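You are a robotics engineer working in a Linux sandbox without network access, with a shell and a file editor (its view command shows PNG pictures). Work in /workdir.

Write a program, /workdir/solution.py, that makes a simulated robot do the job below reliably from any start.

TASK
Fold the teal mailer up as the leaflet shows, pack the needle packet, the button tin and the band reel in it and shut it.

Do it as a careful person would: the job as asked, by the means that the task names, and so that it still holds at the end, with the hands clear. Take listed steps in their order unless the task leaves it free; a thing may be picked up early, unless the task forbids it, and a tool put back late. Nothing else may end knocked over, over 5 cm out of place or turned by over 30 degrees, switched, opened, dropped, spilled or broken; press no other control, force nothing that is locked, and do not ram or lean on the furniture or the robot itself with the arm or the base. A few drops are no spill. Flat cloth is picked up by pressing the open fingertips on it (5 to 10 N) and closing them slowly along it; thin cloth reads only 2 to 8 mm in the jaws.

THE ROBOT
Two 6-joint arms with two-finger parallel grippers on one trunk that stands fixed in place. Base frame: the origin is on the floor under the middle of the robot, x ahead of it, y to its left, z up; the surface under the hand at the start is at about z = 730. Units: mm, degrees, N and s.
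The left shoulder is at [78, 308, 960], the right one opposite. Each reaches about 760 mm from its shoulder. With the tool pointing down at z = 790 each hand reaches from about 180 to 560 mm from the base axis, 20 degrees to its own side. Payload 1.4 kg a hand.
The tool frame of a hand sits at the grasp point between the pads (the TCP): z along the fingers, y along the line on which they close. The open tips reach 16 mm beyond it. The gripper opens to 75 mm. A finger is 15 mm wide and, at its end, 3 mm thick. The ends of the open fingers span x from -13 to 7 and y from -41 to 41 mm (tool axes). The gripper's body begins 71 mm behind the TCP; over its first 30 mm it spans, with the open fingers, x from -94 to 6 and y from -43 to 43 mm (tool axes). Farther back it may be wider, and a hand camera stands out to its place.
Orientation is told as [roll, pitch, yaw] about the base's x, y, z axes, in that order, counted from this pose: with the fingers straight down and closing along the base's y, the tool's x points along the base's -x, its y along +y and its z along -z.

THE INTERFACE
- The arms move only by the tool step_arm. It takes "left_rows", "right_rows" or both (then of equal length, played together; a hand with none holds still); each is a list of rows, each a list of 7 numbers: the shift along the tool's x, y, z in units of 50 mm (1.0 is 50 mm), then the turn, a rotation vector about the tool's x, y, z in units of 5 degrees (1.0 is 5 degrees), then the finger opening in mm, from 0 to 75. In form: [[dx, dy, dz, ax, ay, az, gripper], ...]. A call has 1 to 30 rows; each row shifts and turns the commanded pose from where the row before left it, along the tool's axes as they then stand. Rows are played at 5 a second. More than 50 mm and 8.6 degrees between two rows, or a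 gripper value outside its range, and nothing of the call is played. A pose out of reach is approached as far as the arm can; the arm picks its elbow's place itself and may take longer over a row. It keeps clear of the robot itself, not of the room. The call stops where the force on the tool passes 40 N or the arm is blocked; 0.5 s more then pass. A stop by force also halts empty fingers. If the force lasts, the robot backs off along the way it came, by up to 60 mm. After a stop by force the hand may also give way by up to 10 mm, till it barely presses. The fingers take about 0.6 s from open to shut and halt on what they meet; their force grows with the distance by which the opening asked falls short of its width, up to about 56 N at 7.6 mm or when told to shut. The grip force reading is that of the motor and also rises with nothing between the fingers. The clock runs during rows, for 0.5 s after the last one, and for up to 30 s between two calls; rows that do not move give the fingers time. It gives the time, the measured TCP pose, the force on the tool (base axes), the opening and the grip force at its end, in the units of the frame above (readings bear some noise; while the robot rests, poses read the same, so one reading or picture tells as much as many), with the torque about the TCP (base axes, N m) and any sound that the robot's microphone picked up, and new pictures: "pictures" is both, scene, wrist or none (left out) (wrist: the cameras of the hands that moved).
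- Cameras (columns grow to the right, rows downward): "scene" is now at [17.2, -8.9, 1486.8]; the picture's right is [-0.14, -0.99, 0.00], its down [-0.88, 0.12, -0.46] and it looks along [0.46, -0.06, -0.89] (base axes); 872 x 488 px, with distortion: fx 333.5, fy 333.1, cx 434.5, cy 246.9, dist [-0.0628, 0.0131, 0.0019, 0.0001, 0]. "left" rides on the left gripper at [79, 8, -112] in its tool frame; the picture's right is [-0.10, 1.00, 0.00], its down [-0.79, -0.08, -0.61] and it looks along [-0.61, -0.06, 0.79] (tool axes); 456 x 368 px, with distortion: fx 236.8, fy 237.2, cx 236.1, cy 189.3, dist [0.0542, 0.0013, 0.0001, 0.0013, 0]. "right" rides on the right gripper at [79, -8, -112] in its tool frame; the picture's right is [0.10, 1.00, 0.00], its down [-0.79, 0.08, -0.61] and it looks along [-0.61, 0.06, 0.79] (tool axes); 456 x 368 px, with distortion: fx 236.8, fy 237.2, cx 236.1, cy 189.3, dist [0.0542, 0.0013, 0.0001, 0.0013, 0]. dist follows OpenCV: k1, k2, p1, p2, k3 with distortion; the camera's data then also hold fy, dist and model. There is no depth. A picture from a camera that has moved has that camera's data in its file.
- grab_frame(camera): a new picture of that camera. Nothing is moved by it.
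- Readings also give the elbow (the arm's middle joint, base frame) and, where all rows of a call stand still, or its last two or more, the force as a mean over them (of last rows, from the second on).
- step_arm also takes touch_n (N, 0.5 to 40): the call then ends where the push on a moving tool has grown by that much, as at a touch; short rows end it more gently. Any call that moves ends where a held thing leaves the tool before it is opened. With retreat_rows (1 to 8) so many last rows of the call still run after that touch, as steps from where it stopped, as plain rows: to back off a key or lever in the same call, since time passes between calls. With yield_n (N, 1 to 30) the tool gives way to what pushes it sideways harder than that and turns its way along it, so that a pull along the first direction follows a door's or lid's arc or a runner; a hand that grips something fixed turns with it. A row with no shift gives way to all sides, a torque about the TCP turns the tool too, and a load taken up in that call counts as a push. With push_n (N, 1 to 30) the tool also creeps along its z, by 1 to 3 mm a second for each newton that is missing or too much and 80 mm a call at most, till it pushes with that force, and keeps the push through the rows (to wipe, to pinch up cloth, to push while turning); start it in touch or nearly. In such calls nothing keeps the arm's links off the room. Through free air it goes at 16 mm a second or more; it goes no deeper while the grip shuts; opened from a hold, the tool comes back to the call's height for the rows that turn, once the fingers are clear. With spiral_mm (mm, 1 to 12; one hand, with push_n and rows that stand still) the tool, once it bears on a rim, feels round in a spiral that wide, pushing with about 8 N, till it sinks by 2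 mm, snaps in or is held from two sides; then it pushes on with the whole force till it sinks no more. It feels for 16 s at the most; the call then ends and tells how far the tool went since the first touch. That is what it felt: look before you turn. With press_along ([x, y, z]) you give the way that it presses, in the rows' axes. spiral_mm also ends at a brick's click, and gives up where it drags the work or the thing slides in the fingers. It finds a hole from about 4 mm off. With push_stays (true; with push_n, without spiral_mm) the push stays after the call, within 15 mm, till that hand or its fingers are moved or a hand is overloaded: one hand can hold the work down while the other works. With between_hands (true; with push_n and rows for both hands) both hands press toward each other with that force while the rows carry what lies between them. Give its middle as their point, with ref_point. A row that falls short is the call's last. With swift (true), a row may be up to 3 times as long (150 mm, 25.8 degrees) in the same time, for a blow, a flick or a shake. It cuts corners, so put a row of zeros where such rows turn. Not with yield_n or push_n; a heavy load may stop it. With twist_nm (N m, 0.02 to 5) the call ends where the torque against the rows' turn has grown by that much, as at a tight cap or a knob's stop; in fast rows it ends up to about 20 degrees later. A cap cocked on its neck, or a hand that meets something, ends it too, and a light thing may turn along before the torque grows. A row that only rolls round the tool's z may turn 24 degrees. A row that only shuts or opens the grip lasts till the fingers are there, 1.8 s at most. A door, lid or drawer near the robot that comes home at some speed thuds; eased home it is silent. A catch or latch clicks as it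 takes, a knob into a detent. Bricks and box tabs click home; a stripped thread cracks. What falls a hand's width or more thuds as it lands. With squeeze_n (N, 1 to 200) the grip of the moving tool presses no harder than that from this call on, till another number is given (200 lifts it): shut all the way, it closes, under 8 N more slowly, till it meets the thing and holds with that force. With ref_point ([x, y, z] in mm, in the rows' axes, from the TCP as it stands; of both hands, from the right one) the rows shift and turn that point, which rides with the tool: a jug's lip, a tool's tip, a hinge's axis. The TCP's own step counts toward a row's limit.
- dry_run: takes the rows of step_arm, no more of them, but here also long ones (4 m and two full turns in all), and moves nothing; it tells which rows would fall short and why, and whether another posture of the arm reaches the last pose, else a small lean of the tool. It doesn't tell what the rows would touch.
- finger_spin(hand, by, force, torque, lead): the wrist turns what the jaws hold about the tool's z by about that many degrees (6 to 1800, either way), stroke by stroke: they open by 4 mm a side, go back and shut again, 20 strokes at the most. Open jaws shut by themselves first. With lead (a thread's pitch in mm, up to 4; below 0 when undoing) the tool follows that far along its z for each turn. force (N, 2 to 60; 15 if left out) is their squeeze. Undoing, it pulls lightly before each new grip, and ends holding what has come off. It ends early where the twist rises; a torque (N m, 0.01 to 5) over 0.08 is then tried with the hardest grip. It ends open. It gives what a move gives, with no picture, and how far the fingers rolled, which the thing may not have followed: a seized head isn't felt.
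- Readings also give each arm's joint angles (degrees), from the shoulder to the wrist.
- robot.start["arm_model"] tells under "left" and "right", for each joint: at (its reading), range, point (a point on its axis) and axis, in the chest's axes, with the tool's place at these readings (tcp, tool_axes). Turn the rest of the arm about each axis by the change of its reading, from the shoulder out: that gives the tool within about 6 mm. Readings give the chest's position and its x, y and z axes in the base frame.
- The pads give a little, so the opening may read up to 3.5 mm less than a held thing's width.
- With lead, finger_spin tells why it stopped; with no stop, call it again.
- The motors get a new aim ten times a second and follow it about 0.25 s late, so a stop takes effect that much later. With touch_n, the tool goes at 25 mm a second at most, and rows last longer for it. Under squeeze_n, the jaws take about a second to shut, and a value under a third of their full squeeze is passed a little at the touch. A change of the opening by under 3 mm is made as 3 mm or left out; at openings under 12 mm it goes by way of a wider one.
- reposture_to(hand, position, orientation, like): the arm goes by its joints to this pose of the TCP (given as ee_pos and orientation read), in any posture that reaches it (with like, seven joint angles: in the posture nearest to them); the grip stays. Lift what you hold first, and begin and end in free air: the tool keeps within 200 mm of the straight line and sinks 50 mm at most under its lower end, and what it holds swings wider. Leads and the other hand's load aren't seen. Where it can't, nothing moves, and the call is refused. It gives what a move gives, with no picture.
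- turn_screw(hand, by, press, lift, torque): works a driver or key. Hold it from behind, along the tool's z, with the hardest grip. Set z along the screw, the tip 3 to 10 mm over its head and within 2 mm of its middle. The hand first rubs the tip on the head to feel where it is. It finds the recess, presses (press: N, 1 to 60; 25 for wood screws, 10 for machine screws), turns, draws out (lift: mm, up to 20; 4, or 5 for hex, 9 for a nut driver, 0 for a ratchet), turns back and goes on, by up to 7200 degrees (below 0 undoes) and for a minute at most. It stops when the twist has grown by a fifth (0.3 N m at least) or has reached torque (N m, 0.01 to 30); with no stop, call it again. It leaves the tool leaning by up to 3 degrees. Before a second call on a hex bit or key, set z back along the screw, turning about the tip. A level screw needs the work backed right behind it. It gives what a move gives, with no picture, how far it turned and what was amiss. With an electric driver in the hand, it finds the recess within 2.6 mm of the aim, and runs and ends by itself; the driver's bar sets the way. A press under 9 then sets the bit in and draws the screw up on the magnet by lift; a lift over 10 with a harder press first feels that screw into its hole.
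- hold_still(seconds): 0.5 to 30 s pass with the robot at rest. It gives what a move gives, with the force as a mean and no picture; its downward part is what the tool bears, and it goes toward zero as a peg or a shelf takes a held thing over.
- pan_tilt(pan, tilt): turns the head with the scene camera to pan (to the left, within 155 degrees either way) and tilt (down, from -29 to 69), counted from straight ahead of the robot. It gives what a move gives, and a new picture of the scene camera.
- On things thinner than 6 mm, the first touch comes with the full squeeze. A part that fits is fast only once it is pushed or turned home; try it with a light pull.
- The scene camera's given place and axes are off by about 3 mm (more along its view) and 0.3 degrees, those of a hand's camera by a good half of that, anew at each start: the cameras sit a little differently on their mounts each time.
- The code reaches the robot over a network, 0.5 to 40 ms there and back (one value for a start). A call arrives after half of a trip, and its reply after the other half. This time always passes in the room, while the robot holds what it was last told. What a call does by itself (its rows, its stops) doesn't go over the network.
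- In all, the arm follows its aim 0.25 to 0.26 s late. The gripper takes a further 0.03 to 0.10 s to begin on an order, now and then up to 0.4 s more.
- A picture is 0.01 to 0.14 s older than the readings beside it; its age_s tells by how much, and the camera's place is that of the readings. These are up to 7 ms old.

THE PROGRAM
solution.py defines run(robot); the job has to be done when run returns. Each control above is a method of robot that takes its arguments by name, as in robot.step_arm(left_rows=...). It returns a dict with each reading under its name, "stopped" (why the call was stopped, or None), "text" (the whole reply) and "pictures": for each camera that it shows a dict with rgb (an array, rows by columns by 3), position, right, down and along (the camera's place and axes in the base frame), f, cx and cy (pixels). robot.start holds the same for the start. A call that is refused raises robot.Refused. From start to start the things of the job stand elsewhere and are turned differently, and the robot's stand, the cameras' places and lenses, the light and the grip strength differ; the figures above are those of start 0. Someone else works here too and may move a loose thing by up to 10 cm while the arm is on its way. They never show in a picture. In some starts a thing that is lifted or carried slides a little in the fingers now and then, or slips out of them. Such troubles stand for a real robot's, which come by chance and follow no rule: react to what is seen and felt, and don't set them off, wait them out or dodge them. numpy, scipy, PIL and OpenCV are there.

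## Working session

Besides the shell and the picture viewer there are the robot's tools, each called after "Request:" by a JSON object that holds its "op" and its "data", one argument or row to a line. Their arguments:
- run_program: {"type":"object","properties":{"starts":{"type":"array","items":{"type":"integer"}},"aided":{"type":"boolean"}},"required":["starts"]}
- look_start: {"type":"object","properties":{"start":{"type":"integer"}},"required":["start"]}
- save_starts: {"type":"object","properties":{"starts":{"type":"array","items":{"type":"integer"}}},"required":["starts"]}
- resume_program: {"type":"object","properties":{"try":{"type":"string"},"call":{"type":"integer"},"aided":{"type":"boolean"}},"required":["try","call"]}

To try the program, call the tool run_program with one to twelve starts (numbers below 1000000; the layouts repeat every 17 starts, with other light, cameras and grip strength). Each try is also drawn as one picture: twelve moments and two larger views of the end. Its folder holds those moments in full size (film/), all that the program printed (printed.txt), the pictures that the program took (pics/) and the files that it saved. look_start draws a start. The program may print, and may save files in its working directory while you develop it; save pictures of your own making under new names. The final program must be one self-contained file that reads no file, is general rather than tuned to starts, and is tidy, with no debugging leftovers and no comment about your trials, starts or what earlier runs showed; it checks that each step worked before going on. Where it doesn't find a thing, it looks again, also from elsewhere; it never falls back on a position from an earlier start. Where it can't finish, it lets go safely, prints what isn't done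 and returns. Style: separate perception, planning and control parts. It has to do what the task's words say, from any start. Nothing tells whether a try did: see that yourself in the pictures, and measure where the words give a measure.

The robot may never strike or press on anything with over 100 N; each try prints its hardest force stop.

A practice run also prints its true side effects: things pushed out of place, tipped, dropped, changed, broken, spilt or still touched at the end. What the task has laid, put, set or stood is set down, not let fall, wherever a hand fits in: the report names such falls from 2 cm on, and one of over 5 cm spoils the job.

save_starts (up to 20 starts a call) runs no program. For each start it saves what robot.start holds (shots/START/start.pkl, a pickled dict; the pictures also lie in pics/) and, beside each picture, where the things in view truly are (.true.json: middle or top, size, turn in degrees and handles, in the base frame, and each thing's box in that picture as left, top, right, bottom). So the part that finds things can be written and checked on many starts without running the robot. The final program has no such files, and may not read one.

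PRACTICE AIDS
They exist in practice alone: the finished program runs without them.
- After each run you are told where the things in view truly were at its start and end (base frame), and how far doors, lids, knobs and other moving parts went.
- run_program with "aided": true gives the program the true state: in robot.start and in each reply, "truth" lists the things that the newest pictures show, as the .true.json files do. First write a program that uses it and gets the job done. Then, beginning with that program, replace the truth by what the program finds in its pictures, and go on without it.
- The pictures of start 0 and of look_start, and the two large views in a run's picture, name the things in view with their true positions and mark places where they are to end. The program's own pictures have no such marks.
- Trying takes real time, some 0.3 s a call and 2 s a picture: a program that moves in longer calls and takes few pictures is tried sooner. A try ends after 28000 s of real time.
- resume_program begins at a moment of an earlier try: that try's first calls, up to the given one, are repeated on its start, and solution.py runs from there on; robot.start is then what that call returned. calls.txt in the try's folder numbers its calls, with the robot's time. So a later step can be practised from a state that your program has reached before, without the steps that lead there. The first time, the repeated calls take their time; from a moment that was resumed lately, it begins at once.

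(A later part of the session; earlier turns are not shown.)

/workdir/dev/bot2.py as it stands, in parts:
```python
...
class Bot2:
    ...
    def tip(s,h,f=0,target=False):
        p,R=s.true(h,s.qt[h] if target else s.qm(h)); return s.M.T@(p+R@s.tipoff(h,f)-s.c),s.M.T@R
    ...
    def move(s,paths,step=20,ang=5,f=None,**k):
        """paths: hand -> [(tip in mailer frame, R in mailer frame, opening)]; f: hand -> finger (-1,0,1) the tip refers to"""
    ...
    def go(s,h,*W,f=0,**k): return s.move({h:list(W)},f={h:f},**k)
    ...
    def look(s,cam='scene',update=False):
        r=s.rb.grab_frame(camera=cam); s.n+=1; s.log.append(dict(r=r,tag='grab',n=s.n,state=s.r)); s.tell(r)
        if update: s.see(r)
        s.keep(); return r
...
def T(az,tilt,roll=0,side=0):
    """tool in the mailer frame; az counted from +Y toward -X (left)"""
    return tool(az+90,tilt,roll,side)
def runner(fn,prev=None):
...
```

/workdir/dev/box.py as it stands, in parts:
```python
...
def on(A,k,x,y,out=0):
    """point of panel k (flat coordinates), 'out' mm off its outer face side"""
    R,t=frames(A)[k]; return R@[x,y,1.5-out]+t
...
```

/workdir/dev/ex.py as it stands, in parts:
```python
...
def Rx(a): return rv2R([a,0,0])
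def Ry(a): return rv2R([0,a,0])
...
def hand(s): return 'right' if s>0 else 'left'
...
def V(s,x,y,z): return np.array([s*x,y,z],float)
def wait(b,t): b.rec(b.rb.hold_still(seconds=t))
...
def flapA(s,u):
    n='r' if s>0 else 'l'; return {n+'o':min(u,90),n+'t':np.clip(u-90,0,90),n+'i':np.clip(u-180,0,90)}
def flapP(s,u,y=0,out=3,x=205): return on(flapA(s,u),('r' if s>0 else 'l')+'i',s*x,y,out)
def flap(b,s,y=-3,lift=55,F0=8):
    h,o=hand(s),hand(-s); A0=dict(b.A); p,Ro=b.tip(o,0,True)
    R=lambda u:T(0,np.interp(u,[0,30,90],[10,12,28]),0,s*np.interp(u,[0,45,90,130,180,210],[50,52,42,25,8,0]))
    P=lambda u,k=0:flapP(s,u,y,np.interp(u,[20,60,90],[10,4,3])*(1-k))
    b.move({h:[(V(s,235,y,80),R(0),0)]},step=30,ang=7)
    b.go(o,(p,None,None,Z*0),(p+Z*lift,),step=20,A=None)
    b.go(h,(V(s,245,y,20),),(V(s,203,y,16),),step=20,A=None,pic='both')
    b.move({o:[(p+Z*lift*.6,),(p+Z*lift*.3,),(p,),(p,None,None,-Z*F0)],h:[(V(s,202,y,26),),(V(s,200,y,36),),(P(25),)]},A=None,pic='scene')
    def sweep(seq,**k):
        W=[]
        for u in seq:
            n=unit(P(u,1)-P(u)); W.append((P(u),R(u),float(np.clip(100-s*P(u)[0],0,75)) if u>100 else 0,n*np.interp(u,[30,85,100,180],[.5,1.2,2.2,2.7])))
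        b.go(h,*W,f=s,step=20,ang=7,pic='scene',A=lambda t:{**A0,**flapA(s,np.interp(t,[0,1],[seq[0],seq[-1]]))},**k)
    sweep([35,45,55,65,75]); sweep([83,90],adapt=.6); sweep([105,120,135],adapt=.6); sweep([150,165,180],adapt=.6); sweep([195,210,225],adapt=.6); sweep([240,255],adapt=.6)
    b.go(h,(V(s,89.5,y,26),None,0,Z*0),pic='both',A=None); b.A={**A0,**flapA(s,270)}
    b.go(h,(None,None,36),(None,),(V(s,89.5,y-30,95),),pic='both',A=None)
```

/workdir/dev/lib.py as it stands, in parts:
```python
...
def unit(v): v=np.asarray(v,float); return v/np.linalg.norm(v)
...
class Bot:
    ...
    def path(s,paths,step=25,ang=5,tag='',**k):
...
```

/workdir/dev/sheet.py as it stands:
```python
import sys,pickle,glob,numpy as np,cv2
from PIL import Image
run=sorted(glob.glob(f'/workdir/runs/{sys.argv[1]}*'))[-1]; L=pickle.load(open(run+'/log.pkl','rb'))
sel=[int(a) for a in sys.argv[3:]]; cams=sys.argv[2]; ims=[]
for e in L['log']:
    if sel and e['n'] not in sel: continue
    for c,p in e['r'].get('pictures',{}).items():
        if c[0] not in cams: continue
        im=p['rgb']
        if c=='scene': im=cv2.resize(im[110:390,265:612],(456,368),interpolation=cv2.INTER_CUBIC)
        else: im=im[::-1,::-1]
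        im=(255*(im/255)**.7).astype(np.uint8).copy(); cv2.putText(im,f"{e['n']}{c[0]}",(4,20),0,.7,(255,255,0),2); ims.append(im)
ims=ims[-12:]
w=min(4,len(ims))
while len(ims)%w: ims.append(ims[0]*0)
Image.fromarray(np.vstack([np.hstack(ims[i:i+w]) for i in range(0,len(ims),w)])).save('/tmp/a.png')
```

```bash
cd /workdir; cat runs/038*/out.txt; python3 dev/sheet.py 038 sr
```

```text
#144 r tip [235.4  -3.   79.2] err [ 0.4 -0.  -0.8] F [0.4 0.3 0.9] o 0.0
#145 l tip [-37.3 -55.9  78.7] err [-1.3 -0.9 -2.3] F [-1.4 -0.2  3.1] o 2.9
#146 r tip [210.6  -0.4  14.7] err [ 7.6  2.6 -1.3] F [-4.2  0.3 -2.4] o 0.0
      [-12.8  -9.2  28. ] 1.0 tilt 25 B=68 F=66 lbe=85 rbe=86 rfe=94 ro=2
#147 l tip [-38.7 -53.3  24.2] err [-2.7  1.7 -1.8] F [ 0.7 -0.3 -9.3] o 2.1
#147 r tip [201.   -4.3  38.8] err [ 2.6 -1.3 -1.7] F [-1.4  0.1 -0.1] o 0.0
      [-2.  2.  2.] 0.0 tilt 0 B=68 F=89 lbe=85 lw=51 rbe=86 rfe=94 rt=1
#148 r tip [123.   -2.6 113.2] err [-2.3  0.4  4.5] F [-2.5  1.3 -2.1] o 0.0
      [-2.  2.  2.] 0.0 tilt 0 B=68 F=89 lbe=85 lw=51 rbe=86 rfe=94 rt=1
#149 r tip [ 93.7  -4.5 114.8] err [-2.3 -1.5  1.3] F [-2.1  1.1 -2. ] o 0.0
      [-2.  2.  2.] 0.0 tilt 0 B=68 F=89 lbe=85 rbe=86 rfe=94 rt=1
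#150 r tip [62.3 -7.9 95.2] err [ 1.8 -4.9 -6.1] F [-1.8  1.  -3.4] o 40.0
      [-2.  2.  2.] 0.0 tilt 0 B=68 F=89 lbe=85 rbe=86 rfe=94 rt=1
#151 r tip [55.6 -8.9 58.1] err [11.6 -5.9 -9.4] F [-0.5  0.4 -1.6] o 56.6
      [-2.  2.  2.] 0.0 tilt 0 B=68 F=89 lbe=85 rbe=86 rfe=94 rt=1
#152 r tip [68.1 -4.  33.7] err [13.9 -1.  -3.2] F [-0.1  0.7 -2.7] o 45.6
      [-2.  2.  2.] 0.0 tilt 0 B=68 F=89 lbe=85 rbe=86 rfe=94 rt=1
#153 r tip [80.2 -3.2 23.9] err [ 8.  -0.2 -0.8] F [-0.4  0.9 -2.9] o 27.7
      [-2.  2.  2.] 0.0 tilt 0 B=68 F=89 lbe=85 rbe=86 rfe=94 rt=1
#154 r tip [87.6 -2.3 24.8] err [-1.9  0.7 -1.2] F [ 0.3 -0.9  1.7] o 2.1
      [-1.  2.  1.] 0.0 tilt 0 B=68 F=89 lbe=85 rbe=86 rfe=89 rt=1
#155 r tip [ 90.3 -33.4  93.2] err [ 0.8 -0.4 -1.8] F [ 0.7 -1.2  3.7] o 36.1
      [-1.  2.  1.] 0.0 tilt 0 B=68 F=89 lbe=85 lw=51 rbe=86 rfe=89 rt=1
```

View /tmp/a.png

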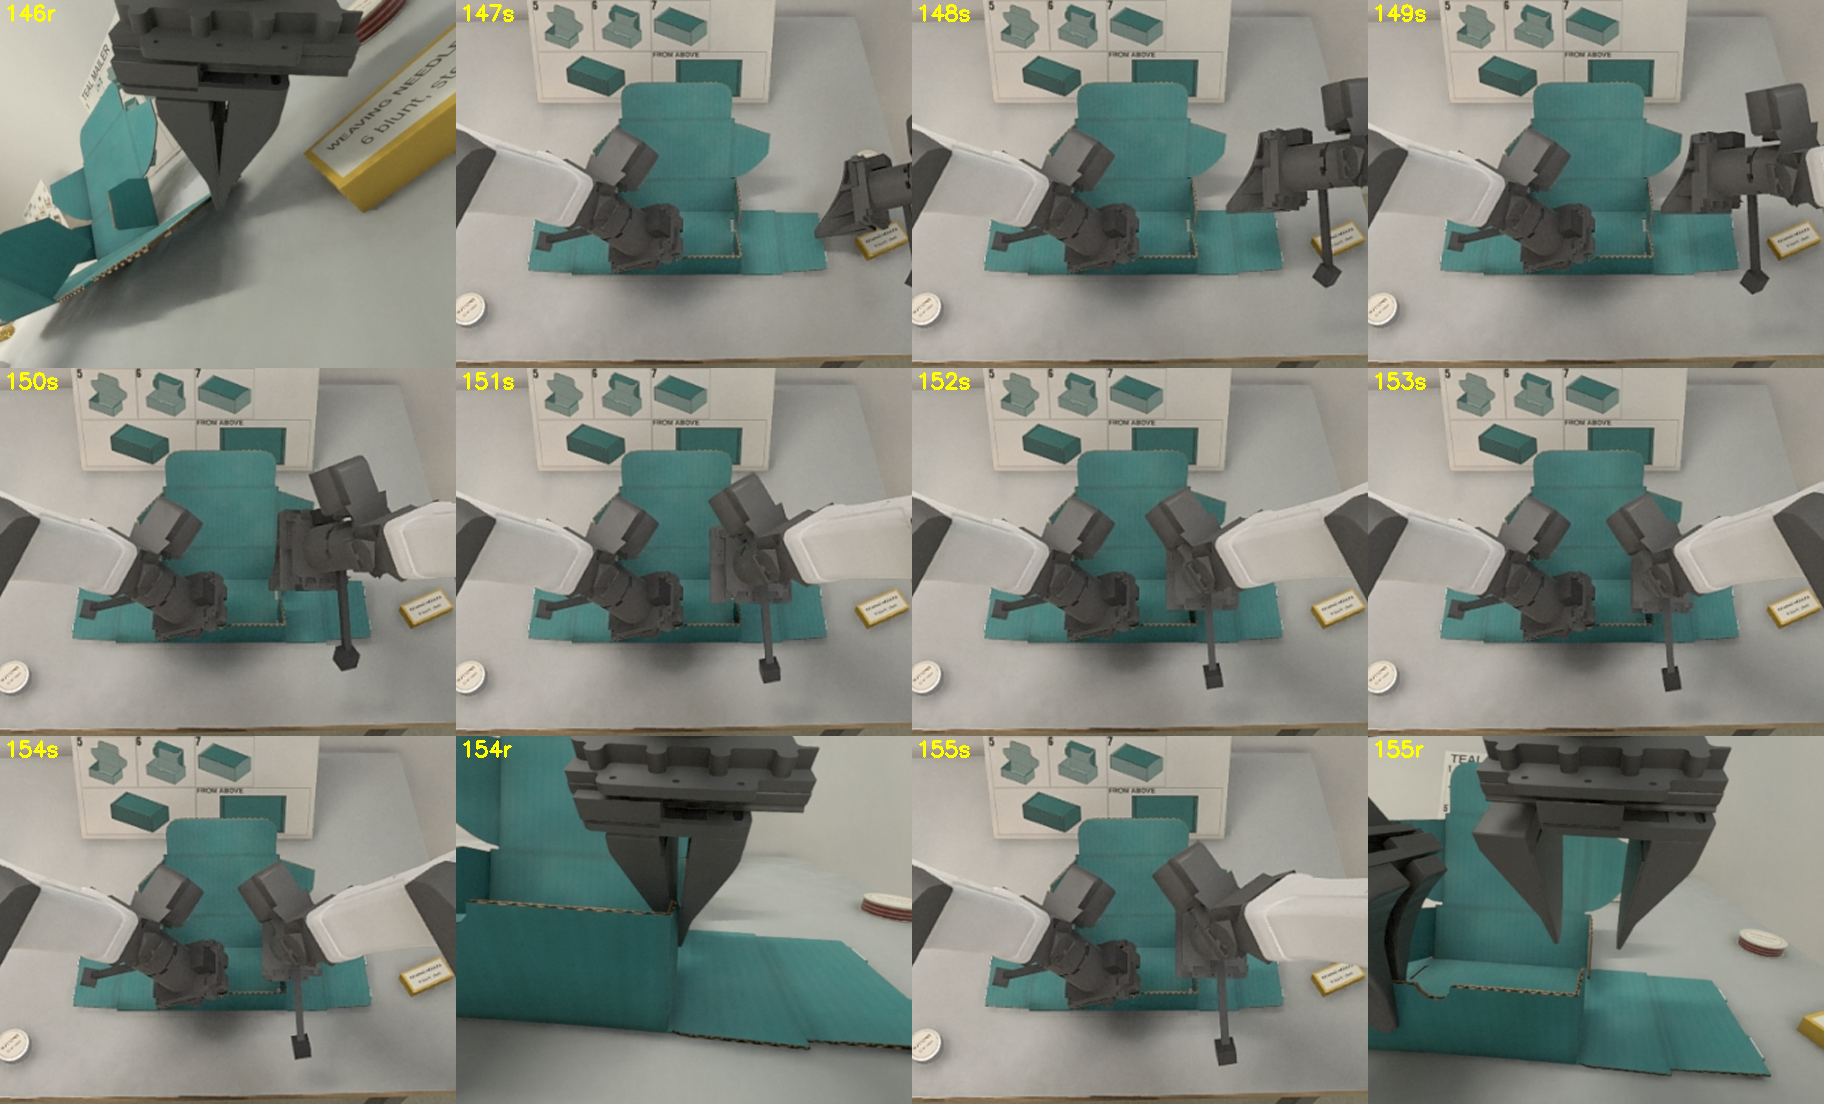

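```bash
cd /workdir/dev; python3 - <<'E'
s=open('ex.py').read()
s=s.replace("b.go(o,(p,None,None,Z*0),(p+Z*lift,),step=20,A=None)","c=V(-s,93,0,0); up=lambda u:(c+Ry(-s*12*u)@(p-c)+Z*12*u,Ry(-s*12*u)@Ro)\n    b.go(o,(p,None,None,Z*0),up(1),step=20,ang=3,A=None)")
s=s.replace("o:[(p+Z*lift*.6,),(p+Z*lift*.3,),(p,),(p,None,None,-Z*F0)]","o:[up(.66),up(.33),up(0),(p,None,None,-Z*F0)]")
s=s.replace("def flap(b,s,y=-3,lift=55,F0=8)","def flap(b,s,y=-5,F0=8)")
open('ex.py','w').write(s)
E
cd ..; python3 dev/stub.py 037:143
```

```text
   near before 153 2 {'r:rt': (8, 1), 'r:ri': (6, 1)}
last #155 r tip [ 88.3 -37.4  91.7] err [-1.2 -2.4 -3.3] F [0.1 0.  1. ] o 36.0
```

Request:
{"op": "resume_program", "data": {
  "try": "037_start14",
  "call": 143,
  "aided": true
}}

```text
start 14: the program ran to its end; ended at 355 s after 12 calls; force stops 0; side effects: parcel front is still touched; picture: runs/039_start14/film.png
truly, at the start (base frame, mm): teal mailer middle [373.0, -12.0, 731.0], turned -94.0 degrees; needle packet middle [395.0, -305.0, 738.0], turned -67.0 degrees; teal mailer inside top [377.0, -13.0, 733.0], turned -94.0 degrees; button tin middle [302.0, 300.0, 738.0], turned -44.0 degrees; band reel middle [483.0, -226.0, 738.0], turned -127.0 degrees; teal mailer left front ear middle [298.0, 108.0, 731.0], turned to -0.0 degrees (shut 90.0, open 0.0); teal mailer left outer wall middle [382.0, 112.0, 731.0], turned to -0.0 degrees (shut 90.0, open 0.0); teal mailer front wall middle [288.0, -6.0, 731.0], turned to 0.0 degrees (shut 90.0, open 0.0); teal mailer left wall top middle [385.0, 147.0, 731.0], turned to 0.0 degrees (shut 90.0, open 0.0); teal mailer left inner wall middle [388.0, 181.0, 731.0], turned to 0.0 degrees (shut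 90.0, open 0.0); teal mailer left back ear middle [465.0, 95.0, 731.0], turned to 0.0 degrees (shut 90.0, open 0.0); teal mailer back wall middle [458.0, -19.0, 731.0], turned to -0.0 degrees (shut 90.0, open 0.0); teal mailer right front ear middle [280.0, -119.0, 731.0], turned to -0.0 degrees (shut 90.0, open 0.0); teal mailer right outer wall middle [363.0, -137.0, 731.0], turned to -0.0 degrees (shut 90.0, open 0.0); teal mailer left lid wing middle [550.0, 79.0, 731.0], turned to 0.0 degrees (shut 90.0, open 0.0); teal mailer lid middle [542.0, -26.0, 731.0], turned to -0.0 degrees (shut 90.0, open 0.0)
truly, at the end (base frame, mm): teal mailer middle [409.0, -3.0, 731.0], turned -91.0 degrees; needle packet middle [403.0, -317.0, 738.0], turned -67.0 degrees; button tin middle [302.0, 300.0, 738.0], turned -44.0 degrees; band reel middle [544.0, -326.0, 738.0], turned -123.0 degrees; teal mailer front wall middle [354.0, -2.0, 763.0], turned to 89.4 degrees (shut 90.0, open 0.0); teal mailer left front ear middle [380.0, 86.0, 762.0], turned to 93.9 degrees (shut 90.0, open 0.0); teal mailer right inner wall middle [407.0, -115.0, 807.0], turned to 57.1 degrees (shut 90.0, open 0.0); teal mailer right front ear middle [377.0, -91.0, 762.0], turned to 92.6 degrees (shut 90.0, open 0.0); teal mailer right wall top middle [406.0, -138.0, 783.0], turned to 31.6 degrees (shut 90.0, open 0.0); teal mailer right outer wall middle [407.0, -117.0, 755.0], turned to 49.1 degrees (shut 90.0, open 0.0); teal mailer left outer wall middle [411.0, 122.0, 732.0], turned to 0.7 degrees (shut 90.0, open 0.0); teal mailer left back ear middle [454.0, 88.0, 768.0], turned to 85.1 degrees (shut 90.0, open 0.0); teal mailer right back ear middle [451.0, -95.0, 768.0], turned to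 85.6 degrees (shut 90.0, open 0.0); teal mailer back wall middle [475.0, -4.0, 761.0], turned to 67.5 degrees (shut 90.0, open 0.0); teal mailer left wall top middle [412.0, 157.0, 732.0], turned to 1.1 degrees (shut 90.0, open 0.0); teal mailer right lid wing middle [505.0, -110.0, 838.0], turned to 0.0 degrees (shut 90.0, open 0.0)
truly, parts that move: teal mailer left front ear turns from 90 (shut) to 0 (open) degrees: -0 at the start, -0 to 94 on the way, 93.9 at the end; teal mailer left outer wall turns from 90 (shut) to 0 (open) degrees: -0 at the start, -0 to 7.4 on the way, 0.7 at the end; teal mailer front wall turns from 90 (shut) to 0 (open) degrees: 0 at the start, 0 to 89.5 on the way, 89.4 at the end; teal mailer left wall top turns from 90 (shut) to 0 (open) degrees: 0 at the start, -0.5 to 1.8 on the way, 1.1 at the end; teal mailer left inner wall turns from 90 (shut) to 0 (open) degrees: 0 at the start, 0 to 1.5 on the way, 1.5 at the end; teal mailer left back ear turns from 90 (shut) to 0 (open) degrees: 0 at the start, 0 to 85.2 on the way, 85.1 at the end; teal mailer back wall turns from 90 (shut) to 0 (open) degrees: -0 at the start, -0 to 67.7 on the way, 67.5 at the end; teal mailer right front ear turns from 90 (shut) to 0 (open) degrees: -0 at the start, -0 to 93.8 on the way, 92.6 at the end
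```

```bash
cd /workdir; cat runs/039*/out.txt; python3 dev/sheet.py 039 sr
```

```text
#144 r tip [235.4  -4.5  79.6] err [ 0.4  0.5 -0.4] F [0.3 0.2 0.7] o 0.0
#145 l tip [-45.  -55.4  46.5] err [-2.3 -0.4 -2.8] F [-0.2  0.   2. ] o 2.1
#146 r tip [203.7  -5.9  16.9] err [ 0.7 -0.9  0.9] F [-1.   0.3 -0.4] o 0.0
      [-2.9 -3.1 26. ] -1.0 tilt 12 B=68 F=86 lbe=85 lfe=94 lo=7 lt=2 rbe=86 rfe=94
#147 l tip [-37.2 -54.5  23.9] err [-1.2  0.5 -2.1] F [ 0.1 -0.2 -8.7] o 2.1
#147 r tip [200.   -5.2  39. ] err [ 1.6 -0.2 -1.4] F [-0.7 -0.7 -0.1] o 0.0
      [-1. -0.  2.] 0.0 tilt 0 B=68 F=90 lbe=85 lfe=94 lt=1 rbe=86 rfe=94 ri=8 ro=18 rt=8
#148 r tip [126.3  -4.  110.6] err [0.9 1.  1.8] F [-3.6  1.3 -2.5] o 0.0
      [-1. -0.  2.] 0.0 tilt 0 B=68 F=90 lbe=85 lfe=94 rbe=86 rfe=94 ri=7 ro=67 rt=8
#149 r tip [ 93.7  -5.3 116. ] err [-2.3 -0.3  2.5] F [-2.8  1.1 -2.1] o 0.0
      [-1. -0.  2.] 0.0 tilt 0 B=68 F=90 lbe=85 lfe=94 rbe=86 rfe=94 ri=7 ro=83 rt=7
#150 r tip [ 57.8  -8.2 101.7] err [-2.6 -3.2  0.4] F [-2.4  1.3 -4.8] o 39.9
      [-1. -0.  1.] 0.0 tilt 0 B=68 F=90 lbe=85 lfe=94 rbe=92 rfe=94 ri=14 ro=90 rt=32
#151 r tip [46.2 -7.  65.2] err [ 2.2 -2.  -2.3] F [ 0.1  0.8 -4.2] o 56.4
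      [-1. -0.  1.] 0.0 tilt 0 B=68 F=90 lbe=85 lfe=94 rbe=94 rfe=94 ri=32 ro=88 rt=66
#152 r tip [57.3 -4.4 40.5] err [3.2 0.6 3.5] F [ 0.8  2.6 -8.1] o 45.8
      [-1. -0.  1.] 0.0 tilt 0 B=67 F=90 lbe=85 lfe=94 rbe=88 rfe=94 ri=83 ro=88 rt=55
#153 r tip [65.8 -2.3 34.8] err [-6.4  2.7 10.1] F [  0.1   5.6 -14.7] o 29.3
      [-0.  1.  1.] 0.0 tilt 0 B=68 F=89 lbe=85 lfe=94 rbe=89 rfe=94 ri=100 ro=89 rt=48
#154 r tip [82.7 -1.7 35.7] err [-6.8  3.3  9.7] F [ 0.1  1.5 -3.8] o 19.7
      [-0.  1.  1.] 0.0 tilt 0 B=68 F=89 lbe=85 lfe=94 lt=1 rbe=89 rfe=93 ri=114 ro=90 rt=44
#155 r tip [ 88.8 -33.   94.5] err [-0.7  2.  -0.5] F [ 0.4 -0.9  2.1] o 35.7
      [-0.  1.  1.] 0.0 tilt 0 B=68 F=89 lbe=85 lfe=94 lt=1 rbe=86 rfe=93 ri=57 ro=49 rt=32
```

View /tmp/a.png

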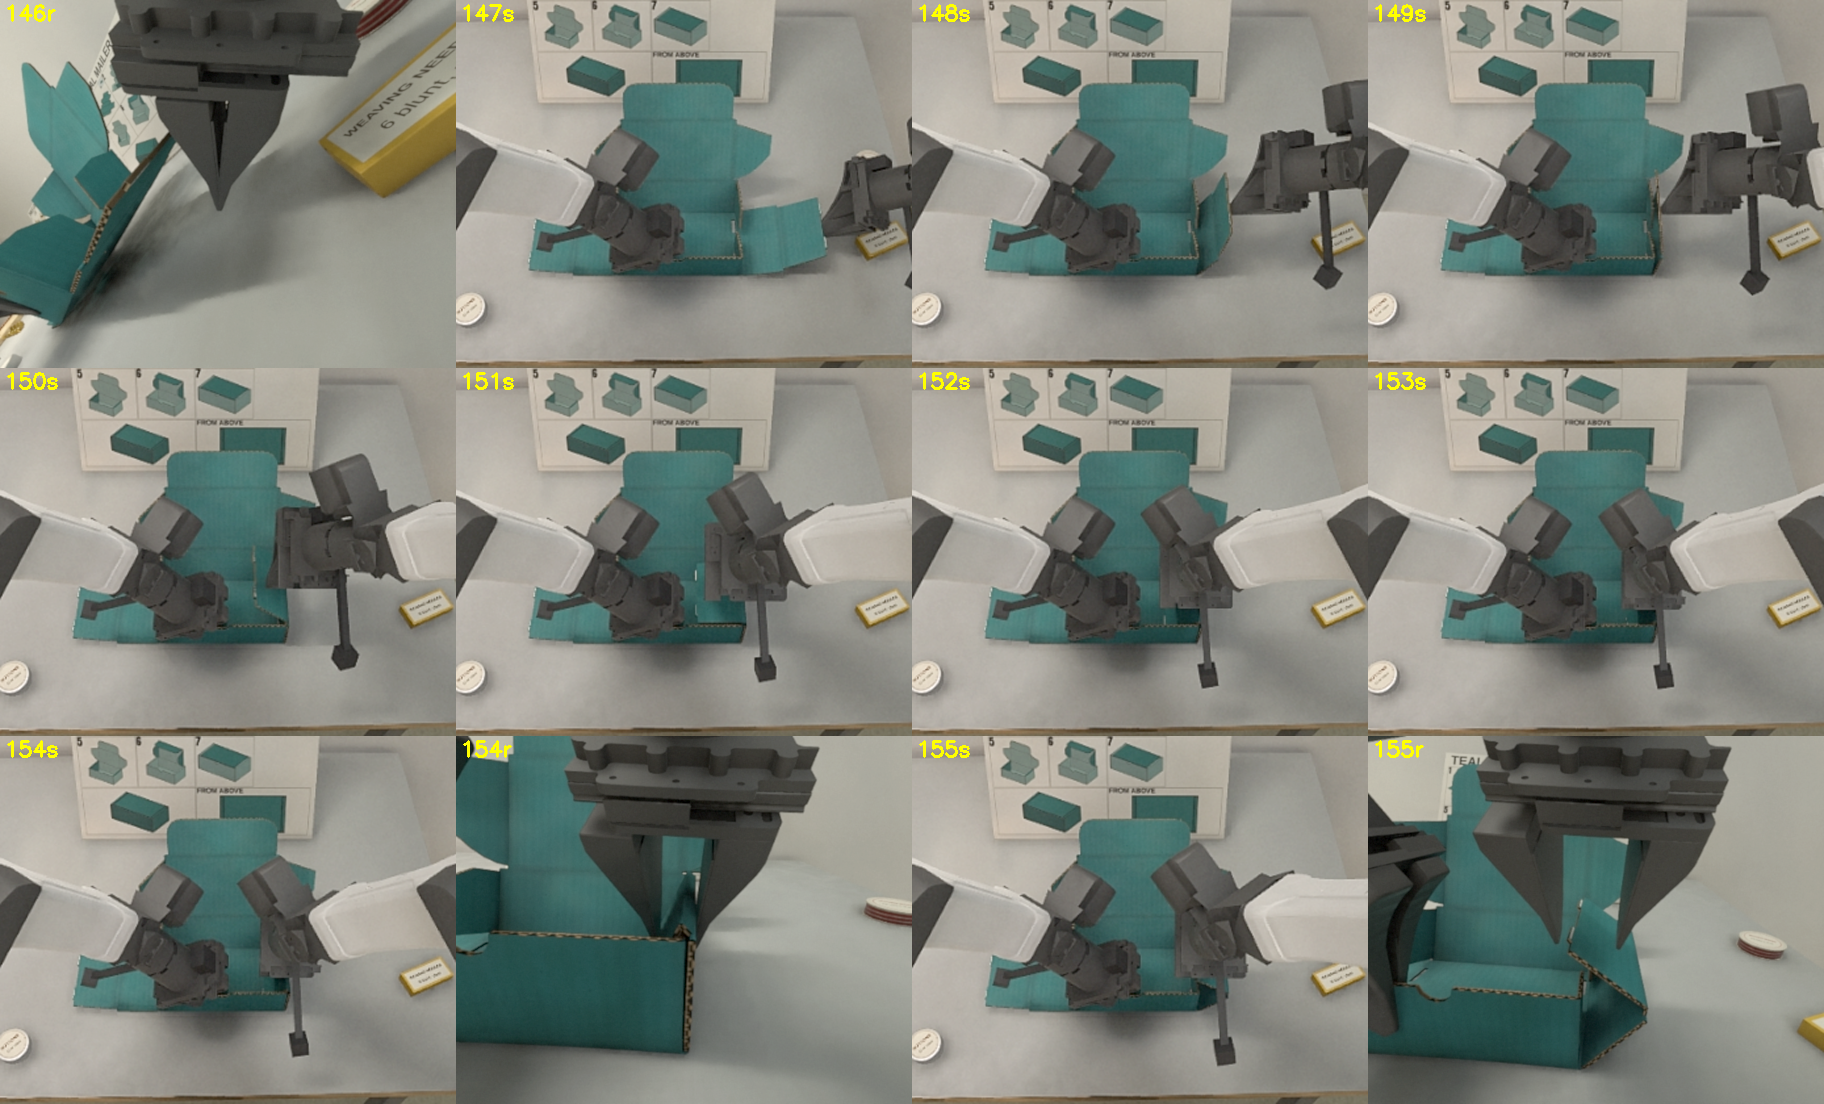

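```bash
cd /workdir/dev; python3 - <<'E'
s=open('ex.py').read()
s=s[:s.index('def flap(b,s')]+'''
def flapR(s,u): return T(0,np.interp(u,[0,30,90],[10,12,28]),0,s*np.interp(u,[0,45,90,130,180,210],[50,52,42,25,8,0]))
def flap_up(b,s,y=-5,F0=10):
    h,o=hand(s),hand(-s); p,Ro=b.tip(o,0,True)
    b.move({h:[(V(s,235,y,80),flapR(s,0),0)]},step=30,ang=7)
    c=V(-s,93,0,0); up=lambda u:(c+Ry(-s*12*u)@(p-c)+Z*12*u,Ry(-s*12*u)@Ro)
    b.go(o,(p,None,None,Z*0),up(1),step=20,ang=3,A=None)
    b.go(h,(V(s,245,y,20),),(V(s,203,y,16),),step=20,A=None,pic='both')
    b.move({o:[up(.66),up(.33),up(0),(p,None,None,-Z*F0)],h:[(V(s,202,y,26),),(V(s,200,y,36),),(flapP(s,25,y,9),)]},A=None,pic='scene')
def flap_sweep(b,s,seq,y=-5,pic='scene',**k):
    h=hand(s); A0=dict(b.A); W=[]
    P=lambda u,k=0:flapP(s,u,y,np.interp(u,[20,60,90],[10,4,3])*(1-k),np.interp(u,[35,83,190,240],[205,178,178,200]))
    for u in seq:
        n=unit(P(u,1)-P(u)); W.append((P(u),flapR(s,u),float(np.clip(100-s*P(u)[0],0,75)) if u>100 else 0,n*np.interp(u,[30,85,110,180,190,240],[.5,1.5,5,6,7,3])))
    b.go(h,*W,f=s,step=20,ang=7,pic=pic,A=lambda t:{**A0,**flapA(s,np.interp(t,[0,1],[seq[0],seq[-1]]))},**k); b.A={**A0,**flapA(s,seq[-1])}
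def flap_roll(b,s,y=-5):
    h=hand(s)
    for q in([83,90],[105,120,135],[150,165,180],[190,200],[210,220],[230,240],[255]): flap_sweep(b,s,q,y,adapt=.5,pic='both')
    b.go(h,(V(s,89.5,y,26),None,0,Z*0),pic='both',A=None); b.A={**b.A,**flapA(s,270)}
    b.go(h,(None,None,36),(None,),(V(s,89.5,y-30,95),),pic='both',A=None)
'''
open('ex.py','w').write(s)
E
cat > ../solution.py <<'E'
import sys; sys.path.insert(0,'/workdir/dev')
from ex import *
def main(b):
    b.A={'B':68,'F':90,'lfe':94,'rfe':94,'lbe':85,'rbe':85}
    b.go('left',(None,None,None,-Z*11))
    flap_sweep(b,1,[45,55,65,75]); flap_roll(b,1)
run=runner(main,('039_start14',147))
E
cd ..; python3 dev/stub.py 039:147
```

```text
   near before 156 1 {'r:rt': (6, 0), 'r:ri': (6, 0)}
last #158 r tip [ 91.9 -34.3  93. ] err [ 2.4  0.7 -2. ] F [ 0.6 -3.1  6.1] o 36.0
```

Request:
{"op": "resume_program", "data": {
  "try": "039_start14",
  "call": 147,
  "aided": true
}}

```text
start 14: the program ran to its end; ended at 358 s after 11 calls; force stops 0; side effects: parcel front is still touched; picture: runs/040_start14/film.png
truly, at the start (base frame, mm): teal mailer middle [373.0, -12.0, 731.0], turned -94.0 degrees; needle packet middle [395.0, -305.0, 738.0], turned -67.0 degrees; teal mailer inside top [377.0, -13.0, 733.0], turned -94.0 degrees; button tin middle [302.0, 300.0, 738.0], turned -44.0 degrees; band reel middle [483.0, -226.0, 738.0], turned -127.0 degrees; teal mailer left front ear middle [298.0, 108.0, 731.0], turned to -0.0 degrees (shut 90.0, open 0.0); teal mailer left outer wall middle [382.0, 112.0, 731.0], turned to -0.0 degrees (shut 90.0, open 0.0); teal mailer front wall middle [288.0, -6.0, 731.0], turned to 0.0 degrees (shut 90.0, open 0.0); teal mailer left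 wall top middle [385.0, 147.0, 731.0], turned to 0.0 degrees (shut 90.0, open 0.0); teal mailer left inner wall middle [388.0, 181.0, 731.0], turned to 0.0 degrees (shut 90.0, open 0.0); teal mailer left back ear middle [465.0, 95.0, 731.0], turned to 0.0 degrees (shut 90.0, open 0.0); teal mailer back wall middle [458.0, -19.0, 731.0], turned to -0.0 degrees (shut 90.0, open 0.0); teal mailer right front ear middle [280.0, -119.0, 731.0], turned to -0.0 degrees (shut 90.0, open 0.0); teal mailer right outer wall middle [363.0, -137.0, 731.0], turned to -0.0 degrees (shut 90.0, open 0.0); teal mailer left lid wing middle [550.0, 79.0, 731.0], turned to 0.0 degrees (shut 90.0, open 0.0); teal mailer lid middle [542.0, -26.0, 731.0], turned to -0.0 degrees (shut 90.0, open 0.0)
truly, at the end (base frame, mm): teal mailer middle [408.0, -3.0, 732.0], turned -91.0 degrees; needle packet middle [403.0, -317.0, 738.0], turned -67.0 degrees; button tin middle [302.0, 300.0, 738.0], turned -44.0 degrees; band reel middle [544.0, -326.0, 738.0], turned -123.0 degrees; teal mailer front wall middle [354.0, -2.0, 763.0], turned to 89.4 degrees (shut 90.0, open 0.0); teal mailer left front ear middle [380.0, 86.0, 762.0], turned to 93.9 degrees (shut 90.0, open 0.0); teal mailer right inner wall middle [406.0, -113.0, 806.0], turned to 57.6 degrees (shut 90.0, open 0.0); teal mailer right front ear middle [376.0, -91.0, 762.0], turned to 92.3 degrees (shut 90.0, open 0.0); teal mailer right wall top middle [406.0, -137.0, 783.0], turned to 33.1 degrees (shut 90.0, open 0.0); teal mailer right outer wall middle [406.0, -116.0, 756.0], turned to 49.9 degrees (shut 90.0, open 0.0); teal mailer left outer wall middle [411.0, 122.0, 732.0], turned to 0.7 degrees (shut 90.0, open 0.0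); teal mailer left back ear middle [454.0, 89.0, 768.0], turned to 85.1 degrees (shut 90.0, open 0.0); teal mailer right back ear middle [450.0, -95.0, 769.0], turned to 85.6 degrees (shut 90.0, open 0.0); teal mailer back wall middle [475.0, -4.0, 761.0], turned to 67.3 degrees (shut 90.0, open 0.0); teal mailer left wall top middle [412.0, 157.0, 732.0], turned to 1.1 degrees (shut 90.0, open 0.0); teal mailer right lid wing middle [505.0, -110.0, 838.0], turned to 0.0 degrees (shut 90.0, open 0.0)
truly, parts that move: teal mailer left front ear turns from 90 (shut) to 0 (open) degrees: -0 at the start, -0 to 94 on the way, 93.9 at the end; teal mailer left outer wall turns from 90 (shut) to 0 (open) degrees: -0 at the start, -0 to 7.4 on the way, 0.7 at the end; teal mailer front wall turns from 90 (shut) to 0 (open) degrees: 0 at the start, 0 to 89.5 on the way, 89.4 at the end; teal mailer left wall top turns from 90 (shut) to 0 (open) degrees: 0 at the start, -0.5 to 1.8 on the way, 1.1 at the end; teal mailer left inner wall turns from 90 (shut) to 0 (open) degrees: 0 at the start, 0 to 1.5 on the way, 1.2 at the end; teal mailer left back ear turns from 90 (shut) to 0 (open) degrees: 0 at the start, 0 to 85.2 on the way, 85.1 at the end; teal mailer back wall turns from 90 (shut) to 0 (open) degrees: -0 at the start, -0 to 67.7 on the way, 67.3 at the end; teal mailer right front ear turns from 90 (shut) to 0 (open) degrees: -0 at the start, -0 to 95.8 on the way, 92.3 at the end
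```

```bash
cd /workdir; cat runs/040*/out.txt; python3 dev/sheet.py 040 r
```

```text
#148 l tip [-37.6 -54.4  23.8] err [-1.6  0.7 -2.2] F [  0.2  -0.3 -11.5] o 2.1
#149 r tip [118.9  -3.4  91.6] err [-0.7  1.7  4.6] F [-3.   0.7 -2.4] o 0.0
      [-1. -0.  2.] 0.0 tilt 0 B=68 F=90 lbe=85 lfe=94 li=1 lt=1 rbe=86 rfe=94 ri=6 ro=70 rt=7
#150 r tip [93.6 -6.4 88.7] err [-2.4 -1.4  2.2] F [-3.7  1.4 -3.1] o 0.0
      [-1. -0.  2.] 0.0 tilt 0 B=68 F=90 lbe=85 lfe=94 lt=1 rbe=88 rfe=94 ri=4 ro=87 rt=5
#151 r tip [77.4 -8.1 82.4] err [-2.2 -3.1  0.2] F [-3.4  1.  -5.3] o 20.7
      [-1. -0.  1.] 0.0 tilt 0 B=68 F=90 lbe=85 lfe=94 lt=1 rbe=92 rfe=96 ri=11 ro=91 rt=33
#152 r tip [71.3 -7.8 67.3] err [ 0.3 -2.8 -0.2] F [ -0.5   2.3 -10.3] o 27.7
      [-1. -0.  1.] 0.0 tilt 0 B=68 F=89 lbe=85 lfe=94 lt=1 rbe=99 rfe=95 ri=32 ro=90 rt=66
#153 r tip [73.2 -6.9 65.4] err [ 6.5 -1.9  4.7] F [  0.6   3.3 -12.7] o 33.7
      [-1. -0.  1.] 0.0 tilt 0 B=68 F=89 lbe=85 lfe=94 lt=1 rbe=99 rfe=94 ri=42 ro=90 rt=64
#154 r tip [67.6 -2.3 46.4] err [ 5.1  2.7 -2.3] F [ 1.5  2.1 -8.8] o 37.0
      [-1. -0.  1.] 0.0 tilt 0 B=67 F=89 lbe=85 lfe=94 lt=1 rbe=89 rfe=94 ri=91 ro=88 rt=52
#155 r tip [62.6  1.5 37.4] err [-2.3  6.5  3.4] F [ 1.3  1.9 -7.8] o 34.2
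      [-1. -0.  1.] 0.0 tilt 0 B=67 F=89 lbe=85 lfe=94 lt=1 rbe=89 rfe=94 ri=98 ro=89 rt=48
#156 r tip [67.   1.5 35.9] err [-6.5  6.5  6.3] F [  1.1   2.8 -10.4] o 27.4
      [-1. -0.  1.] 0.0 tilt 0 B=67 F=89 lbe=85 lfe=94 lt=1 rbe=89 rfe=94 ri=104 ro=89 rt=46
#157 r tip [83.3  1.8 36.3] err [-6.2  6.8 10.3] F [-0.8  2.9 -8.9] o 18.8
      [-1.  1.  1.] 0.0 tilt 0 B=67 F=89 lbe=85 lfe=94 lt=1 rbe=89 rfe=92 ri=116 ro=90 rt=44
#158 r tip [ 91.2 -34.7  94.2] err [ 1.7  0.3 -0.8] F [ 0.1 -0.6  2. ] o 35.6
      [0. 0. 2.] 0.0 tilt 0 B=67 F=89 lbe=85 lfe=94 lt=1 rbe=86 rfe=92 ri=58 ro=50 rt=33
```

View /tmp/a.png

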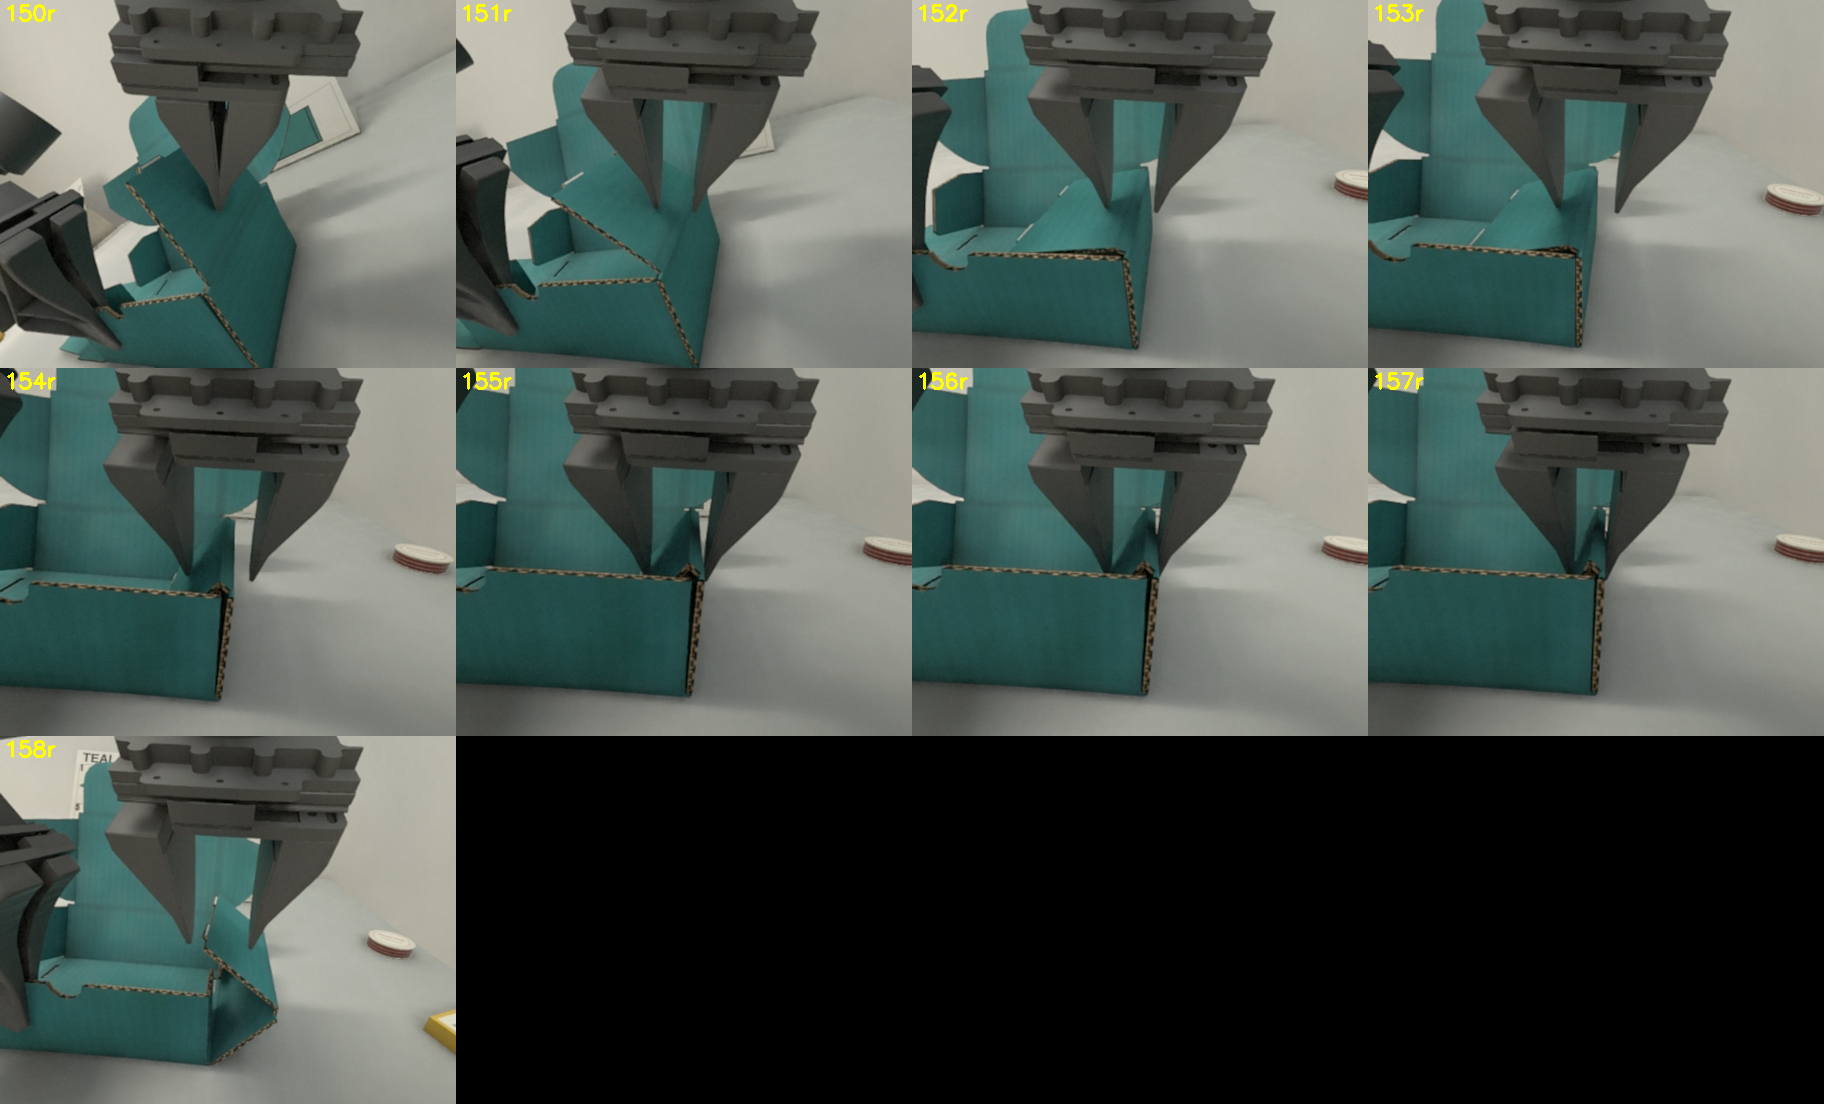

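```bash
cd /workdir/dev; cat >> ex.py <<'E'
def square(b,s,B0=72,t=30):
    h=hand(s); e=('r' if s>0 else 'l')+'be'; P=lambda B:on({'B':B,e:90},e,s*122,84,0); R=lambda B:Rx(B-90)@T(0,27)
    b.go(h,(P(B0)+V(s,30,-30,70),R(B0+15),36),step=30,ang=7); b.go(h,(P(B0)+V(s,0,-20,45),),(P(B0),),step=15,pic='wrist'); b.go(h,(None,None,0))
    b.go(h,(P(82),R(90)),(P(92),R(95),0,V(s,0,-1,-2)),step=5,A=None,pic='both',adapt=.5); b.A={**b.A,'B':88}
    wait(b,t); b.look()
    b.go(h,(P(90),None,None,Z*0),A=None); b.go(h,(None,None,30),(None,),(P(90)+V(s,0,-25,55),),pic='both',A=None)
E
cat > ../solution.py <<'E'
import sys; sys.path.insert(0,'/workdir/dev')
from ex import *
def main(b):
    b.A={'B':68,'F':90,'lfe':94,'rfe':94,'lbe':85,'rbe':85}
    square(b,1); wait(b,20); b.look()
    flap_up(b,1)
    flap_sweep(b,1,[45,55,65,75]); flap_roll(b,1)
run=runner(main,('037_start14',143))
E
cd ..; python3 dev/stub.py 037:143
```

```text
   near before 165 1 {'r:rt': (6, 0), 'r:ri': (6, 0)}
last #167 r tip [ 88.3 -37.4  91.7] err [-1.2 -2.4 -3.3] F [0.1 0.  1. ] o 36.0
```

Request:
{"op": "resume_program", "data": {
  "try": "037_start14",
  "call": 143,
  "aided": true
}}

```text
start 14: the program ran to its end; ended at 418 s after 24 calls; force stops 0; side effects: parcel front is still touched; picture: runs/041_start14/film.png
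truly, at the start (base frame, mm): teal mailer middle [373.0, -12.0, 731.0], turned -94.0 degrees; needle packet middle [395.0, -305.0, 738.0], turned -67.0 degrees; teal mailer inside top [377.0, -13.0, 733.0], turned -94.0 degrees; button tin middle [302.0, 300.0, 738.0], turned -44.0 degrees; band reel middle [483.0, -226.0, 738.0], turned -127.0 degrees; teal mailer left front ear middle [298.0, 108.0, 731.0], turned to -0.0 degrees (shut 90.0, open 0.0); teal mailer left outer wall middle [382.0, 112.0, 731.0], turned to -0.0 degrees (shut 90.0, open 0.0); teal mailer front wall middle [288.0, -6.0, 731.0], turned to 0.0 degrees (shut 90.0, open 0.0); teal mailer left wall top middle [385.0, 147.0, 731.0], turned to 0.0 degrees (shut 90.0, open 0.0); teal mailer left inner wall middle [388.0, 181.0, 731.0], turned to 0.0 degrees (shut 90.0, open 0.0); teal mailer left back ear middle [465.0, 95.0, 731.0], turned to 0.0 degrees (shut 90.0, open 0.0); teal mailer back wall middle [458.0, -19.0, 731.0], turned to -0.0 degrees (shut 90.0, open 0.0); teal mailer right front ear middle [280.0, -119.0, 731.0], turned to -0.0 degrees (shut 90.0, open 0.0); teal mailer right outer wall middle [363.0, -137.0, 731.0], turned to -0.0 degrees (shut 90.0, open 0.0); teal mailer left lid wing middle [550.0, 79.0, 731.0], turned to 0.0 degrees (shut 90.0, open 0.0); teal mailer lid middle [542.0, -26.0, 731.0], turned to -0.0 degrees (shut 90.0, open 0.0)
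truly, at the end (base frame, mm): teal mailer middle [408.0, -3.0, 732.0], turned -91.0 degrees; needle packet middle [403.0, -317.0, 738.0], turned -67.0 degrees; button tin middle [302.0, 300.0, 738.0], turned -44.0 degrees; band reel middle [544.0, -326.0, 738.0], turned -123.0 degrees; teal mailer front wall middle [353.0, -2.0, 763.0], turned to 89.6 degrees (shut 90.0, open 0.0); teal mailer left front ear middle [379.0, 86.0, 762.0], turned to 93.9 degrees (shut 90.0, open 0.0); teal mailer right inner wall middle [405.0, -111.0, 803.0], turned to 63.0 degrees (shut 90.0, open 0.0); teal mailer right front ear middle [375.0, -92.0, 762.0], turned to 90.0 degrees (shut 90.0, open 0.0); teal mailer right wall top middle [404.0, -137.0, 783.0], turned to 33.9 degrees (shut 90.0, open 0.0); teal mailer right outer wall middle [405.0, -117.0, 756.0], turned to 50.1 degrees (shut 90.0, open 0.0); teal mailer left back ear middle [447.0, 88.0, 766.0], turned to 85.1 degrees (shut 90.0, open 0.0); teal mailer left outer wall middle [410.0, 122.0, 732.0], turned to 0.7 degrees (shut 90.0, open 0.0); teal mailer right back ear middle [443.0, -95.0, 766.0], turned to 85.6 degrees (shut 90.0, open 0.0); teal mailer right lid wing middle [485.0, -110.0, 844.0], turned to 0.0 degrees (shut 90.0, open 0.0); teal mailer back wall middle [469.0, -4.0, 762.0], turned to 77.1 degrees (shut 90.0, open 0.0); teal mailer left wall top middle [411.0, 157.0, 732.0], turned to 1.1 degrees (shut 90.0, open 0.0)
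truly, parts that move: teal mailer left front ear turns from 90 (shut) to 0 (open) degrees: -0 at the start, -0 to 94 on the way, 93.9 at the end; teal mailer left outer wall turns from 90 (shut) to 0 (open) degrees: -0 at the start, -0 to 6.4 on the way, 0.7 at the end; teal mailer front wall turns from 90 (shut) to 0 (open) degrees: 0 at the start, 0 to 89.7 on the way, 89.6 at the end; teal mailer left wall top turns from 90 (shut) to 0 (open) degrees: 0 at the start, -0.5 to 2.3 on the way, 1.1 at the end; teal mailer left inner wall turns from 90 (shut) to 0 (open) degrees: 0 at the start, 0 to 0 on the way, 0 at the end; teal mailer left back ear turns from 90 (shut) to 0 (open) degrees: 0 at the start, 0 to 85.2 on the way, 85.1 at the end; teal mailer back wall turns from 90 (shut) to 0 (open) degrees: -0 at the start, -0 to 77.1 on the way, 77.1 at the end; teal mailer right front ear turns from 90 (shut) to 0 (open) degrees: -0 at the start, -0 to 93.9 on the way, 90 at the end
```

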